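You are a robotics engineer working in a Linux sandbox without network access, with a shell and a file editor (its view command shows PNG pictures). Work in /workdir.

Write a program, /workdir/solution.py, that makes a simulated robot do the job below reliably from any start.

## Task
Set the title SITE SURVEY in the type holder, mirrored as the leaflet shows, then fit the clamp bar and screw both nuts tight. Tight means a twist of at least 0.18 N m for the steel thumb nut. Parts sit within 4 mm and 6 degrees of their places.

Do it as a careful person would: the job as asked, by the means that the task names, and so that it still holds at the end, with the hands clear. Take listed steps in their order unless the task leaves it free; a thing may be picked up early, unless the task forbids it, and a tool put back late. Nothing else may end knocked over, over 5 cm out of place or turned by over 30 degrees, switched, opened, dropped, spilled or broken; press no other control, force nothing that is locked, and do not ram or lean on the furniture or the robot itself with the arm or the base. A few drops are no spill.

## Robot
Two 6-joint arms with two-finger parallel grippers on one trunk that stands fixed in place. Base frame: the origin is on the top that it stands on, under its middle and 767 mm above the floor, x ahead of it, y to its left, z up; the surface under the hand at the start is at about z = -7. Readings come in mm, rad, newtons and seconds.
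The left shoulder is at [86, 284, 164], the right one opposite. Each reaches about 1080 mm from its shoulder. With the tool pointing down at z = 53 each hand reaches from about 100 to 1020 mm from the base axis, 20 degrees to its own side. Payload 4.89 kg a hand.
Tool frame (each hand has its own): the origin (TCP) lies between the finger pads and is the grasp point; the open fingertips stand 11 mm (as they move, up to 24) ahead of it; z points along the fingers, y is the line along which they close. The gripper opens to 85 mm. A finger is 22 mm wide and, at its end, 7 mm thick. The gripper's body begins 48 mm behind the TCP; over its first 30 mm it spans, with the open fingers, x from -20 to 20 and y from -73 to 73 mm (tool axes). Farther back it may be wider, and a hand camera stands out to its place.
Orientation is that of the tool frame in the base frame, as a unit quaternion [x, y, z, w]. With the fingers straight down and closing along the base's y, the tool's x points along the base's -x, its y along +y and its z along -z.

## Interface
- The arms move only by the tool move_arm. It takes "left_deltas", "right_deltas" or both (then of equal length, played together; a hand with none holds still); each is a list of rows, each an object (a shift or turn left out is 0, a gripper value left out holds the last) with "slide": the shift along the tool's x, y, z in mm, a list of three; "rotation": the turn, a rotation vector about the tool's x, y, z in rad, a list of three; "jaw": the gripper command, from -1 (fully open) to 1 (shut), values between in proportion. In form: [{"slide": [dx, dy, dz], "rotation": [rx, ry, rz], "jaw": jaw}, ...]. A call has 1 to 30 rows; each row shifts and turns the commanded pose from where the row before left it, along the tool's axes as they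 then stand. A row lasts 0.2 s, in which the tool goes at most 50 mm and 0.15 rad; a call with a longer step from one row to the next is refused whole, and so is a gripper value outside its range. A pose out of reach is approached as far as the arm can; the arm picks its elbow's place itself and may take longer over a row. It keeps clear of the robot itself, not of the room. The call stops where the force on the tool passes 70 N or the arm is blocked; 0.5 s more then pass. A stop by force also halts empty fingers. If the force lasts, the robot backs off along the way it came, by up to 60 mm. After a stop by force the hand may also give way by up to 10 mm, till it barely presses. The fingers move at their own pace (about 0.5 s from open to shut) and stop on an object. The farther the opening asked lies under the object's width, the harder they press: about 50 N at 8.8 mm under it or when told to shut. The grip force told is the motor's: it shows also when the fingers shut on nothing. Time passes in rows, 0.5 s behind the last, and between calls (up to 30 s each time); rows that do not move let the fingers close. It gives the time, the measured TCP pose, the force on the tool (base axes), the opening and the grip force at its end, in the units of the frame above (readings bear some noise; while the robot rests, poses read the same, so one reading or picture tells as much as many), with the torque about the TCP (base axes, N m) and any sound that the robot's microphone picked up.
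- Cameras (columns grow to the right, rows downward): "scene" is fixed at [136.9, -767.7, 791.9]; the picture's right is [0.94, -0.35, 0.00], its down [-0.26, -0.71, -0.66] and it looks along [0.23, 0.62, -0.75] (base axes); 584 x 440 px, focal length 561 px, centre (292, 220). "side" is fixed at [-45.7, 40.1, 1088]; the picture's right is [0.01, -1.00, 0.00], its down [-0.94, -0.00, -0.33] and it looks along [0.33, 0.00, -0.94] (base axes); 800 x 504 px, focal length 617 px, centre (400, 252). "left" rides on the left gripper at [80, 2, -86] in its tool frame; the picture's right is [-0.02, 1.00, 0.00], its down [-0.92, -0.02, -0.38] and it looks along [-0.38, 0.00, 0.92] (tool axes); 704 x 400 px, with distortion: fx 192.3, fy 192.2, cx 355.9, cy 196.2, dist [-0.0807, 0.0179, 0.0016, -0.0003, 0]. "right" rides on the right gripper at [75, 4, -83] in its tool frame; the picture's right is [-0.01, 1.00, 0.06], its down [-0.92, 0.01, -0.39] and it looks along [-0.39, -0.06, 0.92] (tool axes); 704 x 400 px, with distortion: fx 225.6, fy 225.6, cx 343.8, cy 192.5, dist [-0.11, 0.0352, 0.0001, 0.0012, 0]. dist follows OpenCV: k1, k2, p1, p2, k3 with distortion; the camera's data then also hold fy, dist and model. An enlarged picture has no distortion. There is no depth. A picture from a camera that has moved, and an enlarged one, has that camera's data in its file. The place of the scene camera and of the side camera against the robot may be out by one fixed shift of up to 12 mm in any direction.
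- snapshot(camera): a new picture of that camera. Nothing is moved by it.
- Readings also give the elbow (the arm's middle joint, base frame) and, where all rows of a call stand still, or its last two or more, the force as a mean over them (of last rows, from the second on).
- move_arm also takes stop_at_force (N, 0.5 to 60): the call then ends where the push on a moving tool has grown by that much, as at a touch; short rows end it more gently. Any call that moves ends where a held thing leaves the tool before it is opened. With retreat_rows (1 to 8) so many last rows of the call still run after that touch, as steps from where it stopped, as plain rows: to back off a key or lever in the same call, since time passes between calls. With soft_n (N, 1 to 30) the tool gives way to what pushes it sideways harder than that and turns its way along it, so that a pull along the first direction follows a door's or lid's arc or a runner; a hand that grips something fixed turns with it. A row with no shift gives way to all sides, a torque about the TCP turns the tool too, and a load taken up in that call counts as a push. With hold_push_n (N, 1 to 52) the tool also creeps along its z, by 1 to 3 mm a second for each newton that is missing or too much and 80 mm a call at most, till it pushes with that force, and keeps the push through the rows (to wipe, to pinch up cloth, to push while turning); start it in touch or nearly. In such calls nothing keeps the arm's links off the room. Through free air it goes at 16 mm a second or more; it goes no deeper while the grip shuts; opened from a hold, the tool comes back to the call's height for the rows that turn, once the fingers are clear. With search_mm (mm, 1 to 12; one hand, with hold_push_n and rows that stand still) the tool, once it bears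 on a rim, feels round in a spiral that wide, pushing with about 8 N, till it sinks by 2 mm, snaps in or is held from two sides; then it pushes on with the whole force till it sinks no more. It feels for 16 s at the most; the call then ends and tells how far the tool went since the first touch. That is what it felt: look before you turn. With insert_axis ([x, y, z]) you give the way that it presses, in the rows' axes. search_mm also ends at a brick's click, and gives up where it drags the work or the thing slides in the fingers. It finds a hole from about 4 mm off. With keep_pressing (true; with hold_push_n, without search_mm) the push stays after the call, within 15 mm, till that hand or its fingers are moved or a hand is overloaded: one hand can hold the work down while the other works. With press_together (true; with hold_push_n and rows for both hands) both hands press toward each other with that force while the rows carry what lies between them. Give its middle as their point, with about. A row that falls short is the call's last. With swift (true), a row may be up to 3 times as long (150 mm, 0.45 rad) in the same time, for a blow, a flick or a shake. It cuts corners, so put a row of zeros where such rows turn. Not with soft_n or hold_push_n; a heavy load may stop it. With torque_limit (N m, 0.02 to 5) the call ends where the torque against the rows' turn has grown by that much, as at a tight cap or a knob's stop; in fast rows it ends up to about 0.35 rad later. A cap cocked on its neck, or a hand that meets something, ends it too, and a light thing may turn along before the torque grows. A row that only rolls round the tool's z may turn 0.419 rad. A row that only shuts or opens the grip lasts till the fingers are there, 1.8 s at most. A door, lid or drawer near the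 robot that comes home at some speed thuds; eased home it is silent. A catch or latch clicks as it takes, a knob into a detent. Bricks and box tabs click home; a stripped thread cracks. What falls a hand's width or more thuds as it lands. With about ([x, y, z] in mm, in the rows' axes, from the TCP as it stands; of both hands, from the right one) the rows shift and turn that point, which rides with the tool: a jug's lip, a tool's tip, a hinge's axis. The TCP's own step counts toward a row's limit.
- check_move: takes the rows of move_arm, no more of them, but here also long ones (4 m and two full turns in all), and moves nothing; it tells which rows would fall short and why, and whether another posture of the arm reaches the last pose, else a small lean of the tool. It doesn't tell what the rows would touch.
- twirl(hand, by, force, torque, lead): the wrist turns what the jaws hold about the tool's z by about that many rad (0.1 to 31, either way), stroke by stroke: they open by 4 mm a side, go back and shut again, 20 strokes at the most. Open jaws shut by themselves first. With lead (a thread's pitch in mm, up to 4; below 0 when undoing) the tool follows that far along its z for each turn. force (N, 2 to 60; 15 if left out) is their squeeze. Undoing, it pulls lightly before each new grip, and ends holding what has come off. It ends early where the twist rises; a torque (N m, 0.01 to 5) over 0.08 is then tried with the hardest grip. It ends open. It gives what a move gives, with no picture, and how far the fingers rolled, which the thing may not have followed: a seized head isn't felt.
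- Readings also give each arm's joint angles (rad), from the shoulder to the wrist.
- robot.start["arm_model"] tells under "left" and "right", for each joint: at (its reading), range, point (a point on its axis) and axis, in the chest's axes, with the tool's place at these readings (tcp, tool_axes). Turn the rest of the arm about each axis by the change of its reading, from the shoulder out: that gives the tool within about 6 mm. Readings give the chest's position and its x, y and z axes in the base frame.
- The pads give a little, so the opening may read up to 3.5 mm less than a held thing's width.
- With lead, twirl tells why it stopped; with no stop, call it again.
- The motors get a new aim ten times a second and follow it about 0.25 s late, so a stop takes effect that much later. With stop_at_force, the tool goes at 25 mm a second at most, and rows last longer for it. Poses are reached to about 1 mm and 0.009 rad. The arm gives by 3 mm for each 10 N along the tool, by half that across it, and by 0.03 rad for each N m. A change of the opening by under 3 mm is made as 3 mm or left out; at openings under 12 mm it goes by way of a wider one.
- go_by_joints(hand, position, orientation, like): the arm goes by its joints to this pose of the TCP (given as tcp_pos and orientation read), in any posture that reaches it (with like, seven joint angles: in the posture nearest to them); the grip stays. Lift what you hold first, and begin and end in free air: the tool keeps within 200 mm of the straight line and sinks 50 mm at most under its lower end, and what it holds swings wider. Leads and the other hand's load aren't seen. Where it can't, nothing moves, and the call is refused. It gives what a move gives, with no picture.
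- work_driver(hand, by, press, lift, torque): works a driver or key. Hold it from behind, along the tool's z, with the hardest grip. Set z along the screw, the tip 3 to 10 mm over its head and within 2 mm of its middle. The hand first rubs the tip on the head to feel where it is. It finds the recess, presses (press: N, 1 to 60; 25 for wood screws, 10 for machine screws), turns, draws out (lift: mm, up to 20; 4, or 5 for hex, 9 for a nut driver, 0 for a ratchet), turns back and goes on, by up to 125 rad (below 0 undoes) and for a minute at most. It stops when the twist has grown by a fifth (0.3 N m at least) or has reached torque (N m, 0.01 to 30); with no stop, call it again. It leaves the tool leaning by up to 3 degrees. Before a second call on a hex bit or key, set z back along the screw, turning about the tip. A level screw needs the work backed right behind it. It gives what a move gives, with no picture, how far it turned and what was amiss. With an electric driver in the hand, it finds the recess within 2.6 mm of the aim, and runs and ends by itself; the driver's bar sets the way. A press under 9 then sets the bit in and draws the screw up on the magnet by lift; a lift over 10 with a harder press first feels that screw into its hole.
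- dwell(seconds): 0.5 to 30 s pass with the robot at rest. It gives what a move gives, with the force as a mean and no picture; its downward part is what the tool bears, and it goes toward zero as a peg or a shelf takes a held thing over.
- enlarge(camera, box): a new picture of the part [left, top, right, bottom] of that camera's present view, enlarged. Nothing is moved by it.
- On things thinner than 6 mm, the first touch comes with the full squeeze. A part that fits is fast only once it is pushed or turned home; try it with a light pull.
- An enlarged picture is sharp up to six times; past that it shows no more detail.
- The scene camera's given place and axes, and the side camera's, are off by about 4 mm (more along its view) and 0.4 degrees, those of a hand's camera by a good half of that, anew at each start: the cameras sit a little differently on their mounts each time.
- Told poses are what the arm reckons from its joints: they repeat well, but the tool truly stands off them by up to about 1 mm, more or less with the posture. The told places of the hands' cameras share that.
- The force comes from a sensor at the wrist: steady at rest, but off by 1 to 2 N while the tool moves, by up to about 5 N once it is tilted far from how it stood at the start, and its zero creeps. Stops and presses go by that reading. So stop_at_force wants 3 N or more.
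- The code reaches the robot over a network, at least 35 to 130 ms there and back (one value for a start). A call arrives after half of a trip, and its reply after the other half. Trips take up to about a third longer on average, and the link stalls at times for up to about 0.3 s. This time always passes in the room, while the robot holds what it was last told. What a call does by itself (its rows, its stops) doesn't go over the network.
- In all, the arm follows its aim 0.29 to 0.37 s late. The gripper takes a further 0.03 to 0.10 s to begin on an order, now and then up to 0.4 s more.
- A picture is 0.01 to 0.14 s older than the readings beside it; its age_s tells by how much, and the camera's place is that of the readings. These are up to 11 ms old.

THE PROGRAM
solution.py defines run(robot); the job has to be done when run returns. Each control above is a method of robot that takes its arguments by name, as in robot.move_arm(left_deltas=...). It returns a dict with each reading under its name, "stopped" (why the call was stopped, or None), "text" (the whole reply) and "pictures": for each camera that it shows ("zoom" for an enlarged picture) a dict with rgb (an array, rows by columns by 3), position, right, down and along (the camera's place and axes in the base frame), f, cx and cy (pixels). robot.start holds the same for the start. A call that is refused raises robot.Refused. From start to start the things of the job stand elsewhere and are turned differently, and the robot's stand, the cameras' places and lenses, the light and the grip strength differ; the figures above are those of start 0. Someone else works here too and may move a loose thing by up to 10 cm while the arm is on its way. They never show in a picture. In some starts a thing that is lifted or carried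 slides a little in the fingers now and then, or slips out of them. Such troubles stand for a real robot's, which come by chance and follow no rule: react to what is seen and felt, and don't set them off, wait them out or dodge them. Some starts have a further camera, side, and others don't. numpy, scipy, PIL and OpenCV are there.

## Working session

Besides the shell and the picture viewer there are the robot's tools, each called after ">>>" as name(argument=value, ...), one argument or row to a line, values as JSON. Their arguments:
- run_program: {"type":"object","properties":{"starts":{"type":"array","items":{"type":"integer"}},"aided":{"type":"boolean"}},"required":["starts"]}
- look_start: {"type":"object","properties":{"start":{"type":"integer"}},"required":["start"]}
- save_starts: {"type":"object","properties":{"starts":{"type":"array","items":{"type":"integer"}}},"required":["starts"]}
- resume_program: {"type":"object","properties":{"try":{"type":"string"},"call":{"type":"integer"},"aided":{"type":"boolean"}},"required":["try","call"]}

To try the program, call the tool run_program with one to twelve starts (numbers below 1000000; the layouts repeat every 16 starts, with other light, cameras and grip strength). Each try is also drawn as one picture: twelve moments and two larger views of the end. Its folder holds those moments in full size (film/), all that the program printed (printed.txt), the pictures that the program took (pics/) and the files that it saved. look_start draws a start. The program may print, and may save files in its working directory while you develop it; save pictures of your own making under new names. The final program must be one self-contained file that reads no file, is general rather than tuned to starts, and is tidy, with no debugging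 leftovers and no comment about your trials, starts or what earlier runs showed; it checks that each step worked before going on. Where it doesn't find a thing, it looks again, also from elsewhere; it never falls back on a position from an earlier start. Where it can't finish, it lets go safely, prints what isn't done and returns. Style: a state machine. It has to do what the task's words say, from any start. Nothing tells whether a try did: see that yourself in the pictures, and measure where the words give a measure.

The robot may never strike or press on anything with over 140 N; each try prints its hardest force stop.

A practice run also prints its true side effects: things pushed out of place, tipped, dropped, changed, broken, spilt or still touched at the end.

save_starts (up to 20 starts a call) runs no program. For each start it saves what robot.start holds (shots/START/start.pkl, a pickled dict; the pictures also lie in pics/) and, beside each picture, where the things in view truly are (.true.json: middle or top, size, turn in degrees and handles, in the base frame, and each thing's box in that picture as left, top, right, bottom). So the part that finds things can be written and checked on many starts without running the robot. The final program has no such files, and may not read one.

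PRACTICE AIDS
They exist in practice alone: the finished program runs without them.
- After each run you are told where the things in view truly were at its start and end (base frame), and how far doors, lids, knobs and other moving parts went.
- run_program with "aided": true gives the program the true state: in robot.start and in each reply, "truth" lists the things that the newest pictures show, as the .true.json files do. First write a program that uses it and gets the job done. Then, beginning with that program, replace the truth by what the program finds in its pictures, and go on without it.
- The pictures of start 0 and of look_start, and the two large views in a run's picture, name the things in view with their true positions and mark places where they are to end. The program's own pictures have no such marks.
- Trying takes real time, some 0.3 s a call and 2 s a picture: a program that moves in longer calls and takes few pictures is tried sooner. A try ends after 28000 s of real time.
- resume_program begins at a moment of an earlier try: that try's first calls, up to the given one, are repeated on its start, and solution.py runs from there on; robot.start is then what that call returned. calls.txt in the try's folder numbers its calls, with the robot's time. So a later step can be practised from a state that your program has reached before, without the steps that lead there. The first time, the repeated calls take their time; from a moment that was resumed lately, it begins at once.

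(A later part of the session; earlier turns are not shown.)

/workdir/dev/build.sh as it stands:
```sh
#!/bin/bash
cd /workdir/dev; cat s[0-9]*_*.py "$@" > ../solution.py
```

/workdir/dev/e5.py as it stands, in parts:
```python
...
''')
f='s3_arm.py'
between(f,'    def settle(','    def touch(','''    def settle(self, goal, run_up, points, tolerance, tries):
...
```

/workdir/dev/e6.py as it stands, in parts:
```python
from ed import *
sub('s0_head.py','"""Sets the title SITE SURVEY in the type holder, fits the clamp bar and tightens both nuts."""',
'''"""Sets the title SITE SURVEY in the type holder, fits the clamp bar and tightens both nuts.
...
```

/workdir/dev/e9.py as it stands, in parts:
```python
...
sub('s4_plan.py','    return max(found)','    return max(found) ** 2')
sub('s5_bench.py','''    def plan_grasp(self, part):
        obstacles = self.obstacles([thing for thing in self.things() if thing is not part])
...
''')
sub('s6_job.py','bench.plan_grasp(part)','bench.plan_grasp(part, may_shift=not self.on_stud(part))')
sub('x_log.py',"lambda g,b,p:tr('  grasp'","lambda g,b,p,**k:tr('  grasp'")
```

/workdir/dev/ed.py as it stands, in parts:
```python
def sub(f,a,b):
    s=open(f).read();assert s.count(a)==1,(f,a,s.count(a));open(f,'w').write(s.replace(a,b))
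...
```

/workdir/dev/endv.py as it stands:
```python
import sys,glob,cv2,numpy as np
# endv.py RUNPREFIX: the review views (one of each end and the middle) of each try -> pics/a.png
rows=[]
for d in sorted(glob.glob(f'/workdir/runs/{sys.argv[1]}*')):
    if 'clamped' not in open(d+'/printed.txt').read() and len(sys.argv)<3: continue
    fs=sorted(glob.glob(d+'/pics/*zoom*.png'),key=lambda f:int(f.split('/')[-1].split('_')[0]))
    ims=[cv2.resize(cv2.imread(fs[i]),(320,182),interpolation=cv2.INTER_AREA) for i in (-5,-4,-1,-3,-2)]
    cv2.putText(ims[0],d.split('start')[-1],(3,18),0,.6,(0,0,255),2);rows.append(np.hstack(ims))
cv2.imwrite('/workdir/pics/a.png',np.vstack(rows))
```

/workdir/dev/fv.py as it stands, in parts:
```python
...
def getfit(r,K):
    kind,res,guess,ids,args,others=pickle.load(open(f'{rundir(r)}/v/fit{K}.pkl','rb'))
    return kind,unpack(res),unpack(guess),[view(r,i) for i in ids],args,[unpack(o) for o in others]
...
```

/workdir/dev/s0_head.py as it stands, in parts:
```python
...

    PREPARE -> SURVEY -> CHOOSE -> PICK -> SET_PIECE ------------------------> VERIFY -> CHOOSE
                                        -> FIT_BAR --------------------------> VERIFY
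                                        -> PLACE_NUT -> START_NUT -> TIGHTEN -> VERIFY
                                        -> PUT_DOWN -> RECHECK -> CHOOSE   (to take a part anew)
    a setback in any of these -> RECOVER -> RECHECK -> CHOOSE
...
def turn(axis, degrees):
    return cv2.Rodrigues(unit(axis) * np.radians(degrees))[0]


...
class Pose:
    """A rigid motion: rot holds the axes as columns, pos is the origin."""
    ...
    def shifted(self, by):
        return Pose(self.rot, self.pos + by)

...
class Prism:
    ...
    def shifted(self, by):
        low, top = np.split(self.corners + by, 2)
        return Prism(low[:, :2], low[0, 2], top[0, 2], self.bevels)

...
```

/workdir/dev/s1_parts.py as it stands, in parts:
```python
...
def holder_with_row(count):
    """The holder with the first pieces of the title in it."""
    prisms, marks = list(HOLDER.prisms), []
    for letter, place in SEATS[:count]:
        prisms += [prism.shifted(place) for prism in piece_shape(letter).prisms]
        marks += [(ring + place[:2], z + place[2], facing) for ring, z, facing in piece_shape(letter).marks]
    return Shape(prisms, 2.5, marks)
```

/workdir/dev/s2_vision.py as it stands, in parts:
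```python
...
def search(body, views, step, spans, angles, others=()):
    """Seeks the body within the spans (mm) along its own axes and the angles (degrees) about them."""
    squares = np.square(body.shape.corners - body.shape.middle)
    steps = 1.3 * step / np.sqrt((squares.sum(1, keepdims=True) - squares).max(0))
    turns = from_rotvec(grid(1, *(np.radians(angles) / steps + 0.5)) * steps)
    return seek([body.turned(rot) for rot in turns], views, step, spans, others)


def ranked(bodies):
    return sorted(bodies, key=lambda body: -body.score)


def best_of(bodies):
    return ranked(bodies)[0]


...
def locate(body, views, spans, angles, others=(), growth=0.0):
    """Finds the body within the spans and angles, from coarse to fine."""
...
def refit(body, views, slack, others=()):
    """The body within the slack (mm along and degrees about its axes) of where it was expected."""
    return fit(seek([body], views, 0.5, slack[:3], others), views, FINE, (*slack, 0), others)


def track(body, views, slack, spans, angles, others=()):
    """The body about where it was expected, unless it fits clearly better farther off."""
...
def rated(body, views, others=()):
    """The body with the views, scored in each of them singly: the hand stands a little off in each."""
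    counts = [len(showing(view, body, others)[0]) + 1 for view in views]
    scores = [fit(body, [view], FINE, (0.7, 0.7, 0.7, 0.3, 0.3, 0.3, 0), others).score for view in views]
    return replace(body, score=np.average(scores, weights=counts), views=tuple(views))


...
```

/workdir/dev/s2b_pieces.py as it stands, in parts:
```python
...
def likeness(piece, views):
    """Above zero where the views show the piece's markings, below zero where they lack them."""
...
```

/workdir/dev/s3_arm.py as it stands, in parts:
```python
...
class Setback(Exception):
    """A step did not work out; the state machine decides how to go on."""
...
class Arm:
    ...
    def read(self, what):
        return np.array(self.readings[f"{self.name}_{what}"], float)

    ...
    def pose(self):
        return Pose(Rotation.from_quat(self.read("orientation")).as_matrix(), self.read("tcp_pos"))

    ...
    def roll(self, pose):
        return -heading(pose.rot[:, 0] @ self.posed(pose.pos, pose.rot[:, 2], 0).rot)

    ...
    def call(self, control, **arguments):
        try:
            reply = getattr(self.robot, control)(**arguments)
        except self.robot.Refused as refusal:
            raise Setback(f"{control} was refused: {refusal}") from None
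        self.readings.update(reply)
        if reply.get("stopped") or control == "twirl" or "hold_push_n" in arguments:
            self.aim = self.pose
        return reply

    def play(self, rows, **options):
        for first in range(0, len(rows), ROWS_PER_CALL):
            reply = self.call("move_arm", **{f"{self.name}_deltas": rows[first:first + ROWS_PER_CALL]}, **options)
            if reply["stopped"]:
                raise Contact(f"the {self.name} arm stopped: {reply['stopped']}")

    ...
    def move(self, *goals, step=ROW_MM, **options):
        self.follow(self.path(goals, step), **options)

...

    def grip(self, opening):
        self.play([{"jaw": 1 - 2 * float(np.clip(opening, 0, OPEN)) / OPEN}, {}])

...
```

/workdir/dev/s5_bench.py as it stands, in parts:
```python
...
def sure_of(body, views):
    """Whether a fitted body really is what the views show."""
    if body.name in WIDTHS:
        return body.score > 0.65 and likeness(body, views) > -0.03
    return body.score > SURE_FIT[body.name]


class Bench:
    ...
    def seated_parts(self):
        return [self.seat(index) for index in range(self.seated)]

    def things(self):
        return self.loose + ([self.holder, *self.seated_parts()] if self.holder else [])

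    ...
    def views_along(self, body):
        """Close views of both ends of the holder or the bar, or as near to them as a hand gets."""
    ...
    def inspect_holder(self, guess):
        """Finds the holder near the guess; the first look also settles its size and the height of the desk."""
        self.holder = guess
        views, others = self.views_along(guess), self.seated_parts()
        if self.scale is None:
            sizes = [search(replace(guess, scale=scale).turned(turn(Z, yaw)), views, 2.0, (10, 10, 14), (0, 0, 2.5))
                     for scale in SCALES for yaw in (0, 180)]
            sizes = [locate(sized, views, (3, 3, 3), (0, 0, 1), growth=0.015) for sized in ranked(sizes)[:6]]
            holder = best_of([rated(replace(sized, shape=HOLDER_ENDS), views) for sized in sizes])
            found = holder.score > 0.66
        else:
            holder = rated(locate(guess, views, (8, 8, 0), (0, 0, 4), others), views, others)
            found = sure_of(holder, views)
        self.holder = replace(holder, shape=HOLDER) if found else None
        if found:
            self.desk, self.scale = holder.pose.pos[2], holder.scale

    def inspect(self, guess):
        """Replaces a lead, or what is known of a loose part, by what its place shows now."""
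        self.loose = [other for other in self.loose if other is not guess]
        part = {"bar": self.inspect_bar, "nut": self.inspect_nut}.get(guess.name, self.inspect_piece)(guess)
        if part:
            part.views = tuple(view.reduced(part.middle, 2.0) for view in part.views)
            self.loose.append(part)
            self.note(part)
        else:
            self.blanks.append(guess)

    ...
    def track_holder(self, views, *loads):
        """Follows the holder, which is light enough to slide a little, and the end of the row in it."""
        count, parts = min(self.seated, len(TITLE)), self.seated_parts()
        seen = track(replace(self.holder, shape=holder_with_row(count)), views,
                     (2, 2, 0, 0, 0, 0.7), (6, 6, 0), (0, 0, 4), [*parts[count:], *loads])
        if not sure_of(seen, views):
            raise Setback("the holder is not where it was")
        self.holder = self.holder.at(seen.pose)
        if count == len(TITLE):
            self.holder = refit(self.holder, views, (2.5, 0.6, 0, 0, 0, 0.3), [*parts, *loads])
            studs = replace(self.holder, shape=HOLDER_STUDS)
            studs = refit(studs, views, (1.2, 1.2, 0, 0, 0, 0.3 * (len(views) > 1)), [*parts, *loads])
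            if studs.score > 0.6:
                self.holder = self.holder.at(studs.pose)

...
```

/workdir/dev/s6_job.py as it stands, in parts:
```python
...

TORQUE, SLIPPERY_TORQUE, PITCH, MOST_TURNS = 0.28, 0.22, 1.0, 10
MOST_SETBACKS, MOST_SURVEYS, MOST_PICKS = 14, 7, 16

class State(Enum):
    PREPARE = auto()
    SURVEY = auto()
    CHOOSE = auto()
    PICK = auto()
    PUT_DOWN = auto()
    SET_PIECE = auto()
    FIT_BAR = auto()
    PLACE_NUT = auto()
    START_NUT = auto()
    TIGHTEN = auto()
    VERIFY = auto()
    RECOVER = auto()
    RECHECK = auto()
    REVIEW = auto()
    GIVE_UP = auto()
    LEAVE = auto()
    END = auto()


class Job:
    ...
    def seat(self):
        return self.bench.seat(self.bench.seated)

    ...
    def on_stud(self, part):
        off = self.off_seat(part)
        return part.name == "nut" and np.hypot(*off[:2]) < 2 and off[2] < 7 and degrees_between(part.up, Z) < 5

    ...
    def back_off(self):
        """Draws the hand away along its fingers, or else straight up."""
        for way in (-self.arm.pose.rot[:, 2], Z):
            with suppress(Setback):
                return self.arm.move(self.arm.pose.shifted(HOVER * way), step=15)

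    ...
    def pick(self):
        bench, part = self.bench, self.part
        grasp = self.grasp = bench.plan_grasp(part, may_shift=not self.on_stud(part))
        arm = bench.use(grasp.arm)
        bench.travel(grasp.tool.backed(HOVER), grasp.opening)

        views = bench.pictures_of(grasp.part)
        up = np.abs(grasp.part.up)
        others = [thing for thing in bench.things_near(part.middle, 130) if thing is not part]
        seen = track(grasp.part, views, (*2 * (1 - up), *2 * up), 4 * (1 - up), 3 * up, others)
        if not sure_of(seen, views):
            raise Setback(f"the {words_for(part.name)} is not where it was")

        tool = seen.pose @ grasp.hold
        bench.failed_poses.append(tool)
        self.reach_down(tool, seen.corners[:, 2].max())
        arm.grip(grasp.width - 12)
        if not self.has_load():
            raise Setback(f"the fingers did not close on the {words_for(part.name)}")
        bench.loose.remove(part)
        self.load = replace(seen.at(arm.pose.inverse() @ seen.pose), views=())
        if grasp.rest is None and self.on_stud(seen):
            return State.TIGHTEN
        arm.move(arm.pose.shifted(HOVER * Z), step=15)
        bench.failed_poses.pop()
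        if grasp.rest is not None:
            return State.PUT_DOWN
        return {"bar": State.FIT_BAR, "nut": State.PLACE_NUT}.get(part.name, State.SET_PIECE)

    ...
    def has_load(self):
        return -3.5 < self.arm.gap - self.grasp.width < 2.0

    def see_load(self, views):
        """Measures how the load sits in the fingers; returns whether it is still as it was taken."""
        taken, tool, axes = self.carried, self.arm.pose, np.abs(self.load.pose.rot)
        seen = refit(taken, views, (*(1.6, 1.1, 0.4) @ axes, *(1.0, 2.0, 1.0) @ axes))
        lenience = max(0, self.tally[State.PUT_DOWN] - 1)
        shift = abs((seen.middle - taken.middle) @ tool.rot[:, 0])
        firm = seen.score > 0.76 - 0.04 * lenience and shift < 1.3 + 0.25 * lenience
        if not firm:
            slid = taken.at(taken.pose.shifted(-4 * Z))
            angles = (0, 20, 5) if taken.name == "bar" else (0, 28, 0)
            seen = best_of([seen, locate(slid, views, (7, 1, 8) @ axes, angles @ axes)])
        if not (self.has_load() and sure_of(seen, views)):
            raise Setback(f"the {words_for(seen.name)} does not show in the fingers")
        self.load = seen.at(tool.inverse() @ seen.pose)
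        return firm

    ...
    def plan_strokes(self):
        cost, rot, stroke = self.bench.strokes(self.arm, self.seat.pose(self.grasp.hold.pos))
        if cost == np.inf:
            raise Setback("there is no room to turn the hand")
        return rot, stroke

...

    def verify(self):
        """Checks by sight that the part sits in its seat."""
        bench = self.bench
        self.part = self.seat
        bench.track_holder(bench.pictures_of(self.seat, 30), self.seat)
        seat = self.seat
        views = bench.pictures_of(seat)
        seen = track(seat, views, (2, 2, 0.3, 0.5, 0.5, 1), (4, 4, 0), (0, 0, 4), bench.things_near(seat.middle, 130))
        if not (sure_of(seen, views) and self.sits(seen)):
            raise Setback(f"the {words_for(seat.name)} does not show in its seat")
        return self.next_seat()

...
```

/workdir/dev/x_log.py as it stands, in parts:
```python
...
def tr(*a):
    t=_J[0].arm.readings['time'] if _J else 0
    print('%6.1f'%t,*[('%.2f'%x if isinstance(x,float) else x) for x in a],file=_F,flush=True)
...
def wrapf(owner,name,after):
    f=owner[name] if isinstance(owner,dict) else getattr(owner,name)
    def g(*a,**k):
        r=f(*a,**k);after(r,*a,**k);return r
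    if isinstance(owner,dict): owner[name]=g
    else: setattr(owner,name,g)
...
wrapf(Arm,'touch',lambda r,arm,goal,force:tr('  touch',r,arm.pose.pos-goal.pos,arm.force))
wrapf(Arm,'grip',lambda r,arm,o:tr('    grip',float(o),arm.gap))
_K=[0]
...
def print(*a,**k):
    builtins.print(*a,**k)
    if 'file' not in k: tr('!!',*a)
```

```bash
cd /workdir/dev && cat ed.py && cat > e11.py <<'EOF'
from ed import *
sub('s0_head.py','''    PREPARE -> SURVEY -> CHOOSE -> PICK -> SET_PIECE ------------------------> VERIFY -> CHOOSE
                                        -> FIT_BAR --------------------------> VERIFY
                                        -> PLACE_NUT -> START_NUT -> TIGHTEN -> VERIFY
''','''    PREPARE -> SURVEY -> CHOOSE -> PICK -> SET_PIECE -> VERIFY -> CHOOSE
                                        -> FIT_BAR -> VERIFY -> CHOOSE
                                        -> PLACE_NUT -> START_NUT -> RUN_DOWN -> TIGHTEN -> VERIFY -> CHOOSE
''')
sub('s3_arm.py','''    def grip(self, opening):''','''    def twist(self, degrees, torque, push):
        """Pushes on what it grips and turns it slowly; returns whether the torque is met within so many degrees."""
        self.play([{}] * 5, hold_push_n=push)
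        try:
            self.play([{"rotation": [0, 0, float(np.radians(1))]}] * degrees, hold_push_n=push, torque_limit=torque)
        except Contact:
            return "torque" in self.readings["stopped"]
        self.play([{}] * 5, hold_push_n=1)
        return False

    def grip(self, opening):''')
sub('s6_job.py','''TORQUE, SLIPPERY_TORQUE, PITCH, MOST_TURNS = 0.28, 0.22, 1.0, 10
''','''SNUG_TORQUE, TORQUE, SLIPPERY_TORQUE, PUSH = 0.12, 0.33, 0.24, 18
PITCH, MOST_TURNS = 1.0, 10
''')
sub('s6_job.py','''    TIGHTEN = auto()
''','''    RUN_DOWN = auto()
    TIGHTEN = auto()
''')
sub('s6_job.py','np.hypot(*off[:2]) < 2 and off[2] < 7','np.hypot(*off[:2]) < 5 and off[2] < 7')
sub('s6_job.py','''self.on_stud(seen):
            return State.TIGHTEN''','''self.on_stud(seen):
            return State.RUN_DOWN''')
s=open('s6_job.py').read()
a=s.index('''        return State.TIGHTEN

    def tighten''');b=s.index('    def verify(self)')
s=s[:a]+'''        return State.RUN_DOWN

    def run_down(self):
        """Runs the nut down stroke by stroke, till the wrist feels it bear on the bar."""
        arm = self.arm
        self.part, self.load = self.carried, None
        rot, stroke = self.plan_strokes()
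        home = Pose(rot, self.seat.pose(self.grasp.hold.pos))
        height = min(arm.pose.pos[2] - home.pos[2], (STUD_TOP - LEDGE - BAR_THICKNESS) * self.part.scale)
        snug = False
        for turned in range(0, 360 * MOST_TURNS, stroke):
            arm.grip(self.grasp.width + 8)
            arm.move(home.shifted(max(0.0, height - PITCH * turned / 360) * Z))
            if snug:
                return State.TIGHTEN
            snug = arm.twirl(stroke, PITCH, SNUG_TORQUE)
        raise Setback("the thumb nut does not run down")

    def tighten(self):
        """Turns the nut on till it bears the torque twice running; a third go asks for less.

        The push keeps the holder from turning along.
        """
        arm, torque = self.arm, TORQUE if self.tally[State.TIGHTEN] < 3 else SLIPPERY_TORQUE
        arm.grip(0)
        if not (self.has_load() and arm.twist(30, torque, PUSH) and arm.twist(15, torque, PUSH)):
            raise Setback("the thumb nut did not come tight")
        arm.grip(self.grasp.width + 9)
        self.back_off()
        return State.VERIFY

'''+s[b:]
open('s6_job.py','w').write(s)
sub('s3_arm.py','''    def twist(self,''','''    def twirl(self, degrees, pitch, torque):
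        """Takes what is between the fingers a stroke down its thread; returns whether that met with resistance."""
        reply = self.call("twirl", hand=self.name, by=float(np.radians(degrees)), lead=pitch, torque=torque)
        self.aim = self.pose
        return bool(reply["stopped"])

    def twist(self,''')
sub('s3_arm.py',' or control == "twirl" or ',' or ')
s=open('s5_bench.py').read()
a=s.index('''        views, others = self.views_along(guess), self.seated_parts()
        if self.scale is None''');b=s.index('    def inspect(self, guess)')
s=s[:a]+'''        views = self.views_along(guess)
        if self.scale is None:
            sizes = [search(replace(guess, scale=scale).turned(turn(Z, yaw)), views, 2.0, (10, 10, 14), (0, 0, 2.5))
                     for scale in SCALES for yaw in (0, 180)]
            fits = [locate(sized, views, (3, 3, 3), (0, 0, 1), growth=0.015) for sized in ranked(sizes)[:6]]
        else:
            for span, angle in ((24, 14), (6, 2)):
                self.holder = locate(self.filled_holder(), views, (span, span, 0), (0, 0, angle), self.clamp())
            fits = [self.holder]
        holder = best_of([rated(replace(body, shape=HOLDER_ENDS), views, self.seated_parts()) for body in fits])
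        self.holder = replace(holder, shape=HOLDER, views=()) if holder.score > 0.66 else None
        if self.holder:
            self.desk, self.scale = holder.pose.pos[2], holder.scale

'''+s[b:]
open('s5_bench.py','w').write(s)
sub('s5_bench.py','''    def things(self):''','''    def filled_holder(self):
        """The holder and the row in it, as one body."""
        return replace(self.holder, shape=holder_with_row(min(self.seated, len(TITLE))))

    def clamp(self):
        """The bar and the nuts, as far as they are fitted."""
        return self.seated_parts()[len(TITLE):]

    def things(self):''')
sub('s5_bench.py','''        count, parts = min(self.seated, len(TITLE)), self.seated_parts()
        seen = track(replace(self.holder, shape=holder_with_row(count)), views,
                     (2, 2, 0, 0, 0, 0.7), (6, 6, 0), (0, 0, 4), [*parts[count:], *loads])
''','''        seen = track(self.filled_holder(), views, (2, 2, 0, 0, 0, 0.7), (6, 6, 0), (0, 0, 4), [*self.clamp(), *loads])
''')
sub('s5_bench.py','''        if count == len(TITLE):
            self.holder = refit(self.holder, views, (2.5, 0.6, 0, 0, 0, 0.3), [*parts, *loads])
            studs = replace(self.holder, shape=HOLDER_STUDS)
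            studs = refit(studs, views, (1.2, 1.2, 0, 0, 0, 0.3 * (len(views) > 1)), [*parts, *loads])
''','''        if self.seated >= len(TITLE):
            others = [*self.seated_parts(), *loads]
            self.holder = refit(self.holder, views, (2.5, 0.6, 0, 0, 0, 0.3), others)
            studs = replace(self.holder, shape=HOLDER_STUDS)
            studs = refit(studs, views, (1.2, 1.2, 0, 0, 0, 0.3 * (len(views) > 1)), others)
''')
sub('x_log.py',"wrapf(Arm,'grip',","wrapf(Arm,'twist',lambda r,arm,*a:tr('  twist',a,r,arm.read('ft_torque'),arm.force,arm.pose.pos,'roll',float(arm.roll(arm.pose))))\nwrapf(Arm,'grip',")
EOF
python3 e11.py && grep -n "holder.views\|\.views" s*_*.py | grep -v solution_022 | cut -c1-160; ./build.sh && python3 lint.py; ./build.sh x_log.py
```

```text
def sub(f,a,b):
    s=open(f).read();assert s.count(a)==1,(f,a,s.count(a));open(f,'w').write(s.replace(a,b))
def between(f,a,b,new):
    s=open(f).read();i=s.index(a);j=s.index(b,i+1) if b else len(s);open(f,'w').write(s[:i]+new+s[j:])
s2b_pieces.py:113:    colours = np.log(np.vstack([sample(view.rgb, view.project(points[None]))[0] for view in piece.views]) + 12.0)
s2c_survey.py:50:        self.views, self.level = views, level
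s2c_survey.py:89:        views = [view for view in self.views if view.shows(points).mean() > 0.25]
s2c_survey.py:183:    views, level = survey.views, survey.level
s4_plan.py:168:    for view in part.views:
s5_bench.py:208:        views, others = self.views_along(guess), self.things_near(guess.middle, 140)
s5_bench.py:217:        views = self.views_along(guess)
s5_bench.py:236:            part.views = tuple(view.reduced(part.middle, 2.0) for view in part.views)
s5_bench.py:267:                found.append(search(guess, self.survey.views_of(guess.points), 1.5, (6, 6, 12), (0, 0, 1.5)))
s6_job.py:278:        bench.track_holder(views, self.carried)
s6_job.py:312:        bench.track_holder(views, self.carried)
s6_job.py:408:        views = bench.views_along(bench.holder) + [bench.look(bench.holder.middle, 55, [])]
s6_job.py:409:        bench.track_holder(views)
unused local __init__ layer
unused local __init__ layer
unused def prepare
unused def choose
unused def set_piece
unused def fit_bar
unused def place_nut
unused def start_nut
unused def run_down
unused def tighten
unused def verify
unused def recover
unused def recheck
unused def review
unused def give_up
2168 lines
```

```bash
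cd /workdir && grep -n -B12 -A3 "does not show in the fingers" runs/026_start1028/trace.txt | cut -c1-200 | head -40; cd dev; python3 endv.py 026
```

```text
149- 335.3     mv r 6 [ 354.1 -383.7   77. ] err [ 0.34  0.28 -0.21 -0.22 -0.07  0.21] F [ 0.2  1.  -0.9]
150- 335.3   track #36 [82] 'I' 1.00 [ 0.02  0.06 -0.   -0.   -0.   -0.28] 0.29
151- 336.3     mv r 1 [ 354.  -383.7   56.4] err [ 0.44  0.24  0.39 -0.18 -0.18 -0.07] F [ 0.4  0.6 -1.3]
152- 338.1     mv r 5 [ 354.5 -383.6   31.9] err [-0.02  0.02 -0.11 -0.18 -0.18 -0.07] F [ 0.1  0.9 -0.5]
153- 339.4     grip 9.50 21.60
154- 340.9     mv r 4 [ 354.1 -383.6   77.2] err [ 0.32  0.24 -0.2  -0.    0.   -0.  ] F [ 0.3  0.4 -1.9] off [ 257.38 -257.32   34.9 ]
155- 340.9 SET_PIECE 1 call 245 cpu 92
156- 344.3     mv r 13 [389.4 -38.1  86.3] top 87 err [ 1.04  0.13  1.1  -0.08  0.08  0.06] F [ 0.2  0.4 -1.5] off [38.91  0.22 43.99]
157- 344.3    locate #37 [83] 'holder' at [317.1  25.9  10.7] yaw -46.2 up [-0.  0.  1.] sc 1.024 score 0.74 [ 0.14  0.53  0.    0.    0.   -0.03]
158- 344.3   track #38 [83] 'holder' 0.74 [ 0.14  0.52  0.    0.    0.   -0.03]
159- 345.6     mv r 1 [359.4  -9.2  78.1] err [-0.19 -0.64  0.2  -0.02 -0.07  0.03] F [ 0.5  0.6 -1.9] off [-2.76 -1.93 35.81]
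160- 345.6    refit #39 [84] 'I' 0.87 [ 0.31  0.35 -0.11  0.05 -0.47  0.01]
161: 345.6 !! SET_PIECE: the letter I does not show in the fingers.
162- 345.6   at right [359.  -9.  78.] lean 0 roll -85 gap 21.60 F [ 0.5  0.6 -1.9] off [-2.76 -1.93 35.81]
163- 345.6 RECOVER 1 call 250 cpu 93
164- 346.6     mv r 1 [359.3  -9.4  86.2] err [-0.08 -0.21 -0.16  0.04  0.11 -0.  ] F [-0.1  0.4 -2.3] off [-2.75 -2.17 43.9 ]
--
186- 375.4     mv r 8 [216.3 -54.1  76.8] err [ 0.31 -0.26  0.42  0.26 -0.02  0.06] F [ 0.   0.8 -1.1]
187- 375.4   track #43 [92] 'I' 0.98 [-0.09 -0.25 -0.   -0.   -0.    0.07] 0.25
188- 376.4     mv r 1 [216.6 -53.4  57.4] err [ 0.67  0.61 -0.18  0.26 -0.02  0.14] F [ 0.4  0.7 -0.7]
189- 378.3     mv r 6 [216.8 -54.4  32.4] err [-0.29  0.28 -0.18  0.1  -0.06  0.14] F [ 0.4  0.8 -0.6]
190- 379.6     grip 9.50 21.60
191- 381.1     mv r 4 [216.5 -54.3  77.6] err [ 0.19 -0.12 -0.1   0.16  0.04 -0.  ] F [ 0.2  0.9 -1.2] off [ -69.26 -137.53   35.23]
192- 381.1 SET_PIECE 1 call 283 cpu 95
193- 382.7     mv r 4 [390.3 -39.1  87.9] err [-0.39  0.27 -0.49 -0.25 -0.    0.09] F [ 0.5  0.8 -1.6] off [40.39  0.33 45.53]
194- 382.7    locate #44 [93] 'holder' at [316.8  26.   10.7] yaw -46.2 up [ 0. -0.  1.] sc 1.024 score 0.74 [ 0.21  0.5  -0.    0.    0.   -0.02]
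195- 382.7   track #45 [93] 'holder' 0.74 [ 0.21  0.5  -0.    0.    0.   -0.02]
196- 383.9     mv r 1 [359.3  -8.9  78.3] err [ 0.08 -0.47  0.07 -0.25 -0.    0.17] F [ 0.3  0.5 -1. ] off [-3.08 -1.62 35.93]
197- 383.9    refit #46 [94] 'I' 0.82 [ 0.14 -0.46 -0.13  0.37 -0.75  0.2 ]
198: 383.9 !! SET_PIECE: the letter I does not show in the fingers.
199- 383.9   at right [359.  -9.  78.] lean 0 roll -85 gap 21.60 F [ 0.3  0.5 -1. ] off [-3.08 -1.62 35.93]
200- 383.9 RECOVER 1 call 288 cpu 96
201- 384.9     mv r 1 [359.4  -8.9  86. ] err [-0.07  0.07  0.15 -0.   -0.    0.  ] F [ 0.5  1.4 -1.8] off [-3.01 -1.55 43.63]
```

View /workdir/pics/a.png

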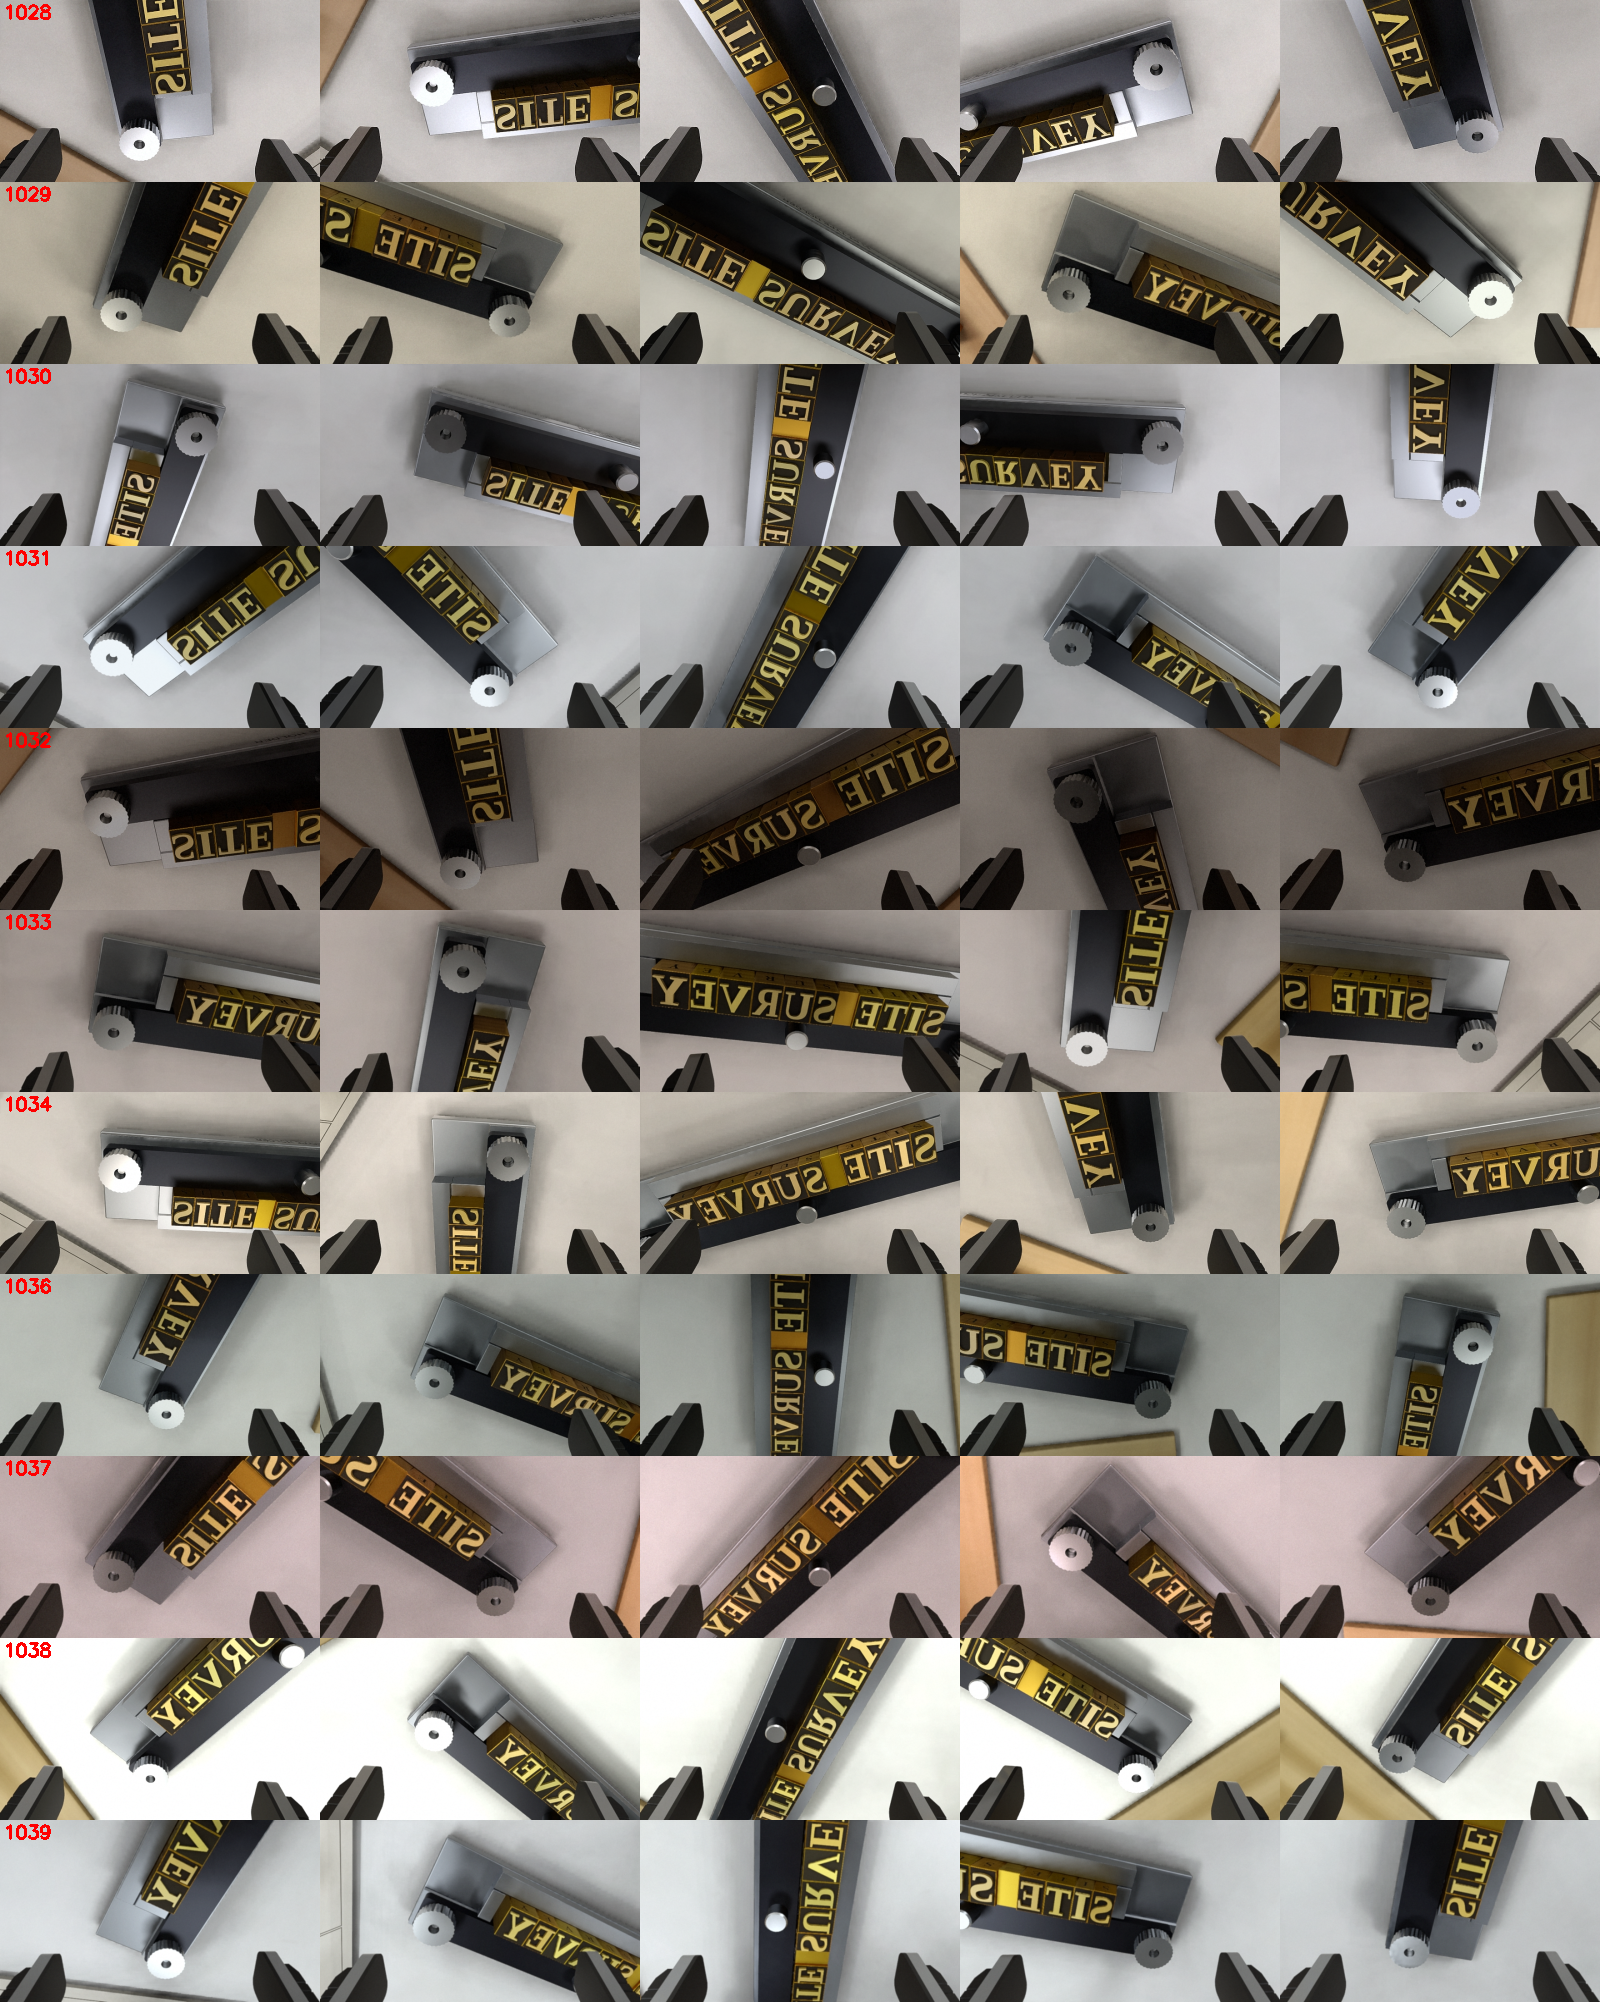

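```bash
cd /workdir/dev && cat s2b_pieces.py
```

```text
# ---------------------------------------------------------------- telling the type pieces


@lru_cache(None)
def box_turns():
    """A grid of all the ways that a box can stand, the level ones first."""
    leans = grid(4.0, 44, 44)
    leans = leans[np.argsort(np.linalg.norm(leans, axis=1))][:400]
    leans = from_rotvec(np.radians(at_height(leans, 0)))
    return (leans[:, None] @ np.array([turn(Z, yaw) for yaw in range(0, 90, 2)])).reshape(-1, 3, 3)


def likely_turns(views, middle, count=4):
    """The sets of box axes that explain most of the straight edges near the middle."""
    turns, detector = box_turns(), cv2.createLineSegmentDetector()
    votes = np.zeros(len(turns))
    for view, channel in itertools.product(views, (0, 2)):
        lines = detector.detect(np.clip(view.smooth[..., channel] * 19 - 55, 0, 255).astype(np.uint8))[0]
        if lines is None:
            continue
        a, b = lines[:, 0, :2], lines[:, 0, 2:]
        lengths = np.linalg.norm(b - a, axis=1) / view.pixels_per_mm(middle)
        away = np.linalg.norm((a + b) / 2 - view.project(middle), axis=1) / view.pixels_per_mm(middle)
        near = (lengths > 4) & (lengths < 30) & (away < 24)
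        breadths = np.sqrt(1.001 - (unit(middle - view.eye) @ turns) ** 2)
        axes = np.ascontiguousarray((turns / breadths[:, None]).T)
        for normal, length in zip(unit(np.cross(view.rays(a), view.rays(b)))[near], lengths[near]):
            votes += length * np.exp(-(np.abs(normal @ axes).min(0) / 0.04) ** 2)
    votes[:45] *= 1.1
    chosen = []
    for _ in range(count):
        chosen.append(box_turns()[votes.argmax()])
        votes[np.abs(chosen[-1].T @ turns).max(2).min(1) > np.cos(np.radians(9))] = -1
    return chosen


def likely_boxes(views, middle, rot, scale, others):
    """For a box with these axes, the best place for each size of piece: (support, size, pose)."""
    half = 27
    side = 2 * half + 1
    frame = Pose(rot, middle)
    voxels = frame(grid(1.0, half, half, half) * scale)
    free = np.ones((side, side, side), np.float32)
    for other, (layer, points) in itertools.product(others, zip(free, np.split(voxels, side))):
        layer.flat[other.distance(points) < 0.5] = 0
    sums, counts = {}, {}
    for view in views:
        pixels, eye = view.project(voxels.reshape(-1, side, 3)), frame.inverse()(view.eye)
        for axis in range(3):
            running = (view.edge_support(pixels, rot[:, axis]).reshape(free.shape) * free).cumsum(axis, np.float32)
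            a, b = (axis + 1) % 3, (axis + 2) % 3
            for i, j in itertools.product((0, 1), repeat=2):
                if eye[a] * (2 * i - 1) > 12 or eye[b] * (2 * j - 1) > 12:
                    sums[axis, i, j] = sums.get((axis, i, j), 0) + running
                    counts[axis, i, j] = counts.get((axis, i, j), 0) + 1
    boxes = []
    for narrow, width in itertools.product(range(3), range(10, 22)):
        size = np.full(3, 21)
        size[narrow] = width
        total, length = 0, 0
        for (axis, i, j), running in sums.items():
            for end, sign in ((0, -1), (1, 1)):
                corner = np.roll([end, i, j], axis) * size
                total = total + sign * running[tuple(slice(c, c + side - s) for c, s in zip(corner, size))]
            length += counts[axis, i, j] * size[axis]
        corner = np.array(np.unravel_index(total.argmax(), total.shape))
        boxes.append((total.max() / length, size, Pose(rot, frame((corner + size / 2 - half) * scale))))
    return boxes


QUARTER_TURNS = Rotation.create_group("O").as_matrix()


@lru_cache(None)
def markings(letter):
    """The bright letter on the face and the small dark ones on two sides.

    Each is given as an image, the points of a somewhat larger patch around it, and its normal.
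    """
    if letter == " ":
        return []
    small = glyph(letter, 0.34 * (WIDTHS[letter] - 2.25), 5.3)
    places = [(face_glyph(letter), 0.3, 1, Pose(pos=FACE * Z))]
    places += [(small, 0.12, -1, Pose(turn(Z, yaw)) @ Pose(turn(X, 90), (0, -DEPTH / 2, 15.6))) for yaw in (0, 180)]
    result = []
    for rings, pitch, sign, pose in places:
        half = ((rings[0].max(0) + 0.9) / pitch).astype(int)
        image = np.zeros(2 * half[::-1] + 1, np.uint8)
        cv2.fillPoly(image, [np.int32((ring / pitch + half) * 16) for ring in rings], 255, cv2.LINE_AA, 4)
        x, y = np.meshgrid(*(np.arange(-n, n + 1) * pitch for n in half + int(1.5 / pitch)))
        patch = pose(np.dstack([x, y, 0 * x]))
        result.append((sign * cv2.GaussianBlur(np.float32(image), (0, 0), 0.8), patch, pose.rot[:, 2]))
    return result


def likeness(piece, views):
    """Above zero where the views show the piece's markings, below zero where they lack them."""
    total = 0.0
    for (image, patch, normal), view in itertools.product(markings(piece.name), views):
        facing = unit(piece.local(view.eye) - patch[0, 0]) @ normal
        if facing > 0.2:
            seen = sample(view.smooth, view.project(piece.world(patch))).sum(2)
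            _, match, _, (x, y) = cv2.minMaxLoc(cv2.matchTemplate(seen, image, cv2.TM_CCOEFF_NORMED))
            contrast = seen[y:y + image.shape[0], x:x + image.shape[1]].std()
            total += facing * (match * min(1.0, contrast) - 0.5)
    return total / len(views)


def yellowness(piece):
    """How strongly the piece shows the colour of brass in its views; grey is zero."""
    points = piece.world(piece.shape.middle + grid(2, 4, 6, 6))
    colours = np.log(np.vstack([sample(view.rgb, view.project(points[None]))[0] for view in piece.views]) + 12.0)
    return np.median(colours @ (0.5, 0.5, -1))


def identify(views, middle, scale, others):
    """The type piece that best explains the views of this place, the others aside."""
    coarse = [view.reduced(middle, 3.5) for view in views]
    turns = likely_turns([view.reduced(middle, 6) for view in views], middle)
    _, size, box = max((found for rot in turns for found in likely_boxes(coarse, middle, rot, scale, others)),
                       key=lambda found: found[0])
    guesses = [Body(letter, piece_shape(letter), box @ Pose(rot, -scale * rot @ piece_shape(letter).middle), scale)
               for letter, rot in itertools.product(WIDTHS, QUARTER_TURNS)
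               if np.abs(np.abs(rot) @ piece_size(letter) - size).max() < 2.5]
    letters = sorted((piece for piece in guesses if piece.name != " "), key=lambda piece: -likeness(piece, views))
    spaces = [piece for piece in guesses if piece.name == " " and piece.up[2] > -0.3]
    pieces = [fit(seek([piece], views, 0.6, (1.3, 1.3, 1.9), others), views, (1.0, 0.7, 0.5, 0.4),
                  (3, 3, 3, 4, 4, 4, 0 if piece.name in TITLE else 0.1), others) for piece in letters[:4] + spaces]
    return rated(levelled(max(pieces, key=lambda piece: piece.score + 2 * likeness(piece, views))), views, others)
```

```bash
cd /workdir/dev; python3 fv.py 026_start1028 raw 39 46 c4 s380; cat > t45.py <<'EOF'
from fv import *
import re
L=[]
for f in sorted(glob.glob('/workdir/runs/02[56]_*/trace.txt')):
    r=f.split('/')[3]
    for l in open(f):
        m=re.search(r"refit #(\d+) \[\d+\] '([A-Z])'",l)
        if m:
            kind,res,guess,V,args,others=getfit(r,int(m.group(1)))
            L.append((round(float(likeness(res,V)),2),round(res.score,2),res.name,r,int(m.group(1))))
L.sort();print(len(L));[print(x) for x in L[:16]];print(np.percentile([x[0] for x in L],[5,10,25,50]))
EOF
python3 t45.py
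```

```text
328
(-0.32, np.float64(0.54), 'E', '025_start1008', 63)
(-0.14, np.float64(0.85), 'U', '026_start1038', 83)
(-0.13, np.float64(0.84), 'E', '026_start1038', 115)
(-0.04, np.float64(0.77), 'T', '026_start1033', 48)
(-0.04, np.float64(0.87), 'I', '026_start1028', 39)
(-0.03, np.float64(0.82), 'I', '026_start1028', 46)
(-0.03, np.float64(0.87), 'I', '026_start1028', 53)
(-0.02, np.float64(0.94), 'Y', '025_start1019', 100)
(-0.01, np.float64(0.6), 'S', '026_start1029', 74)
(-0.01, np.float64(0.82), 'I', '026_start1028', 40)
(-0.01, np.float64(0.85), 'T', '026_start1028', 60)
(-0.01, np.float64(0.94), 'I', '025_start1012', 41)
(0.0, np.float64(0.75), 'I', '026_start1028', 47)
(0.0, np.float64(0.79), 'E', '026_start1037', 58)
(0.0, np.float64(0.81), 'R', '026_start1032', 81)
(0.0, np.float64(0.84), 'E', '025_start1023', 99)
[0.   0.07 0.13 0.19]
```

View /workdir/pics/a.png

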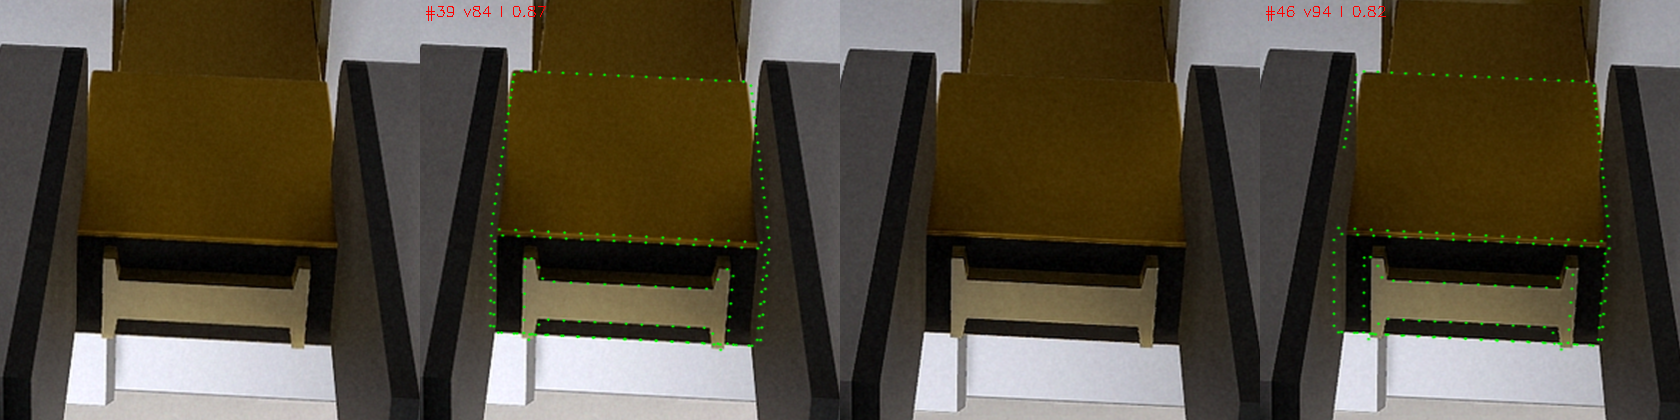

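```bash
cd /workdir/dev && grep -A3 -E "#(83|115) " ../runs/026_start1038/trace.txt | cut -c1-190; grep -A3 -E "#48 " ../runs/026_start1033/trace.txt | cut -c1-190; python3 fv.py 026_start1038 raw 83 115 c4 s380
```

```text
 496.6    refit #83 [120] 'U' 0.85 [-0.65 -0.1  -0.59 -0.05 -0.1  -0.11]
 498.6     mv l 6 [423.5 393.7  41.3] err [ 0.37 -0.22  0.35  0.07 -0.22  0.25] F [ 0.4 -0.4 -0.5] off [ 359.01 -270.38    5.38]
 502.4   call 395 move_arm stopped in row 17 (left hand): the force on the tool changed by as much as was asked; the commanded pose now lies on the row's line, as far along as the tool got
 502.4   touch True [0.3  0.21 9.84] [-0.3  0.1  0.4]
--
 681.9    refit #115 [149] 'E' 0.84 [-0.14 -0.08 -0.76 -0.15  0.13 -0.24]
 683.9     mv r 6 [ 219.9 -134.2   41.7] err [-0.1  -0.11 -0.46 -0.02 -0.03  0.03] F [ 0.   0.3 -0.1] off [-25.98 112.11   6.28]
 687.8   call 526 move_arm stopped in row 17 (right hand): the force on the tool changed by as much as was asked; the commanded pose now lies on the row's line, as far along as the tool got
 687.8   touch True [ 0.39  0.23 10.77] [0.1 1.  0.8]
 441.1    refit #48 [96] 'T' 0.77 [ 1.24  0.41 -0.93  0.02  0.45 -0.08]
 443.1     mv l 6 [219.9 113.9  47.9] err [-0.23 -0.2   0.52  0.23  0.23 -0.02] F [ 0.7  0.1 -0.5] off [-112.6   104.73    4.28]
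 447.0   call 300 move_arm stopped in row 17 (left hand): the force on the tool changed by as much as was asked; the commanded pose now lies on the row's line, as far along as the tool got
 447.0   touch True [ 0.6  -0.04  9.97] [0.5 0.5 0.5]
```

View /workdir/pics/a.png

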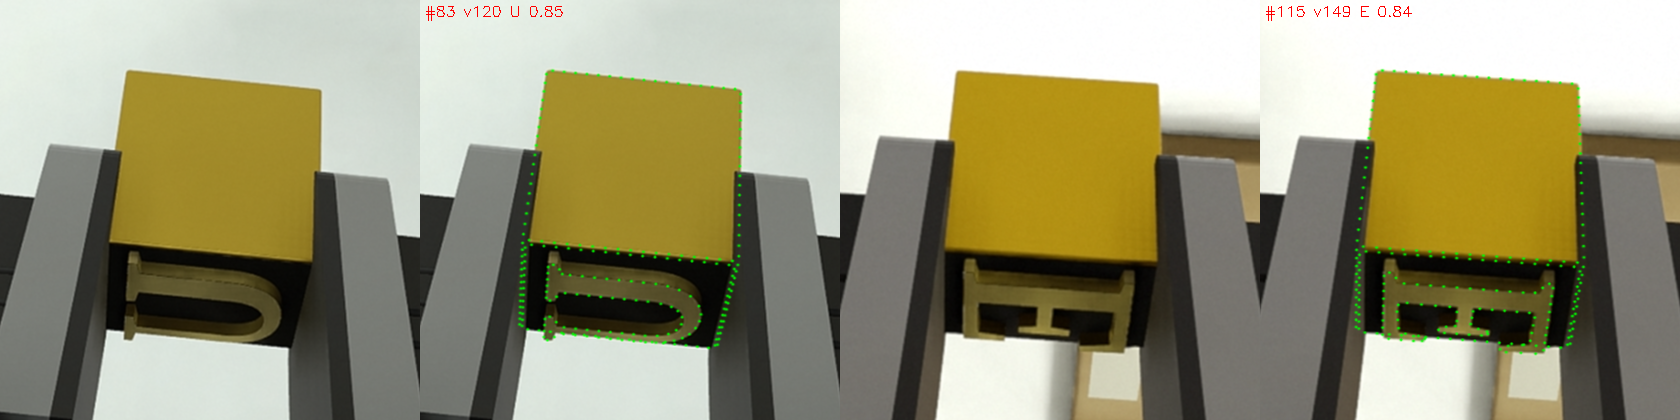

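```bash
cd /workdir/dev && python3 - <<'EOF'
from ed import *
sub('s6_job.py','if not (self.has_load() and sure_of(seen, views)):','if not (self.has_load() and (firm or sure_of(seen, views))):')
EOF
./build.sh x_log.py; grep -n "RUN_DOWN\|def twist\|def twirl\|firm or" ../solution.py; df -h /workdir | tail -1; free -m | head -2
```

```text
8:                                        -> PLACE_NUT -> START_NUT -> RUN_DOWN -> TIGHTEN -> VERIFY -> CHOOSE
1105:    def twirl(self, degrees, pitch, torque):
1111:    def twist(self, degrees, torque, push):
1753:    RUN_DOWN = auto()
1913:            return State.RUN_DOWN
1948:        if not (self.has_load() and (firm or sure_of(seen, views))):
2043:        if not firm or np.hypot(*self.load.pose.pos[:2]) > 1.1 or degrees_between(self.load.up, -Z) > 3:
2066:        return State.RUN_DOWN
/dev/vda        252G   13G   69G  16% /
               total        used        free      shared  buff/cache   available
Mem:            3983         400        3451          13         405        3582
```

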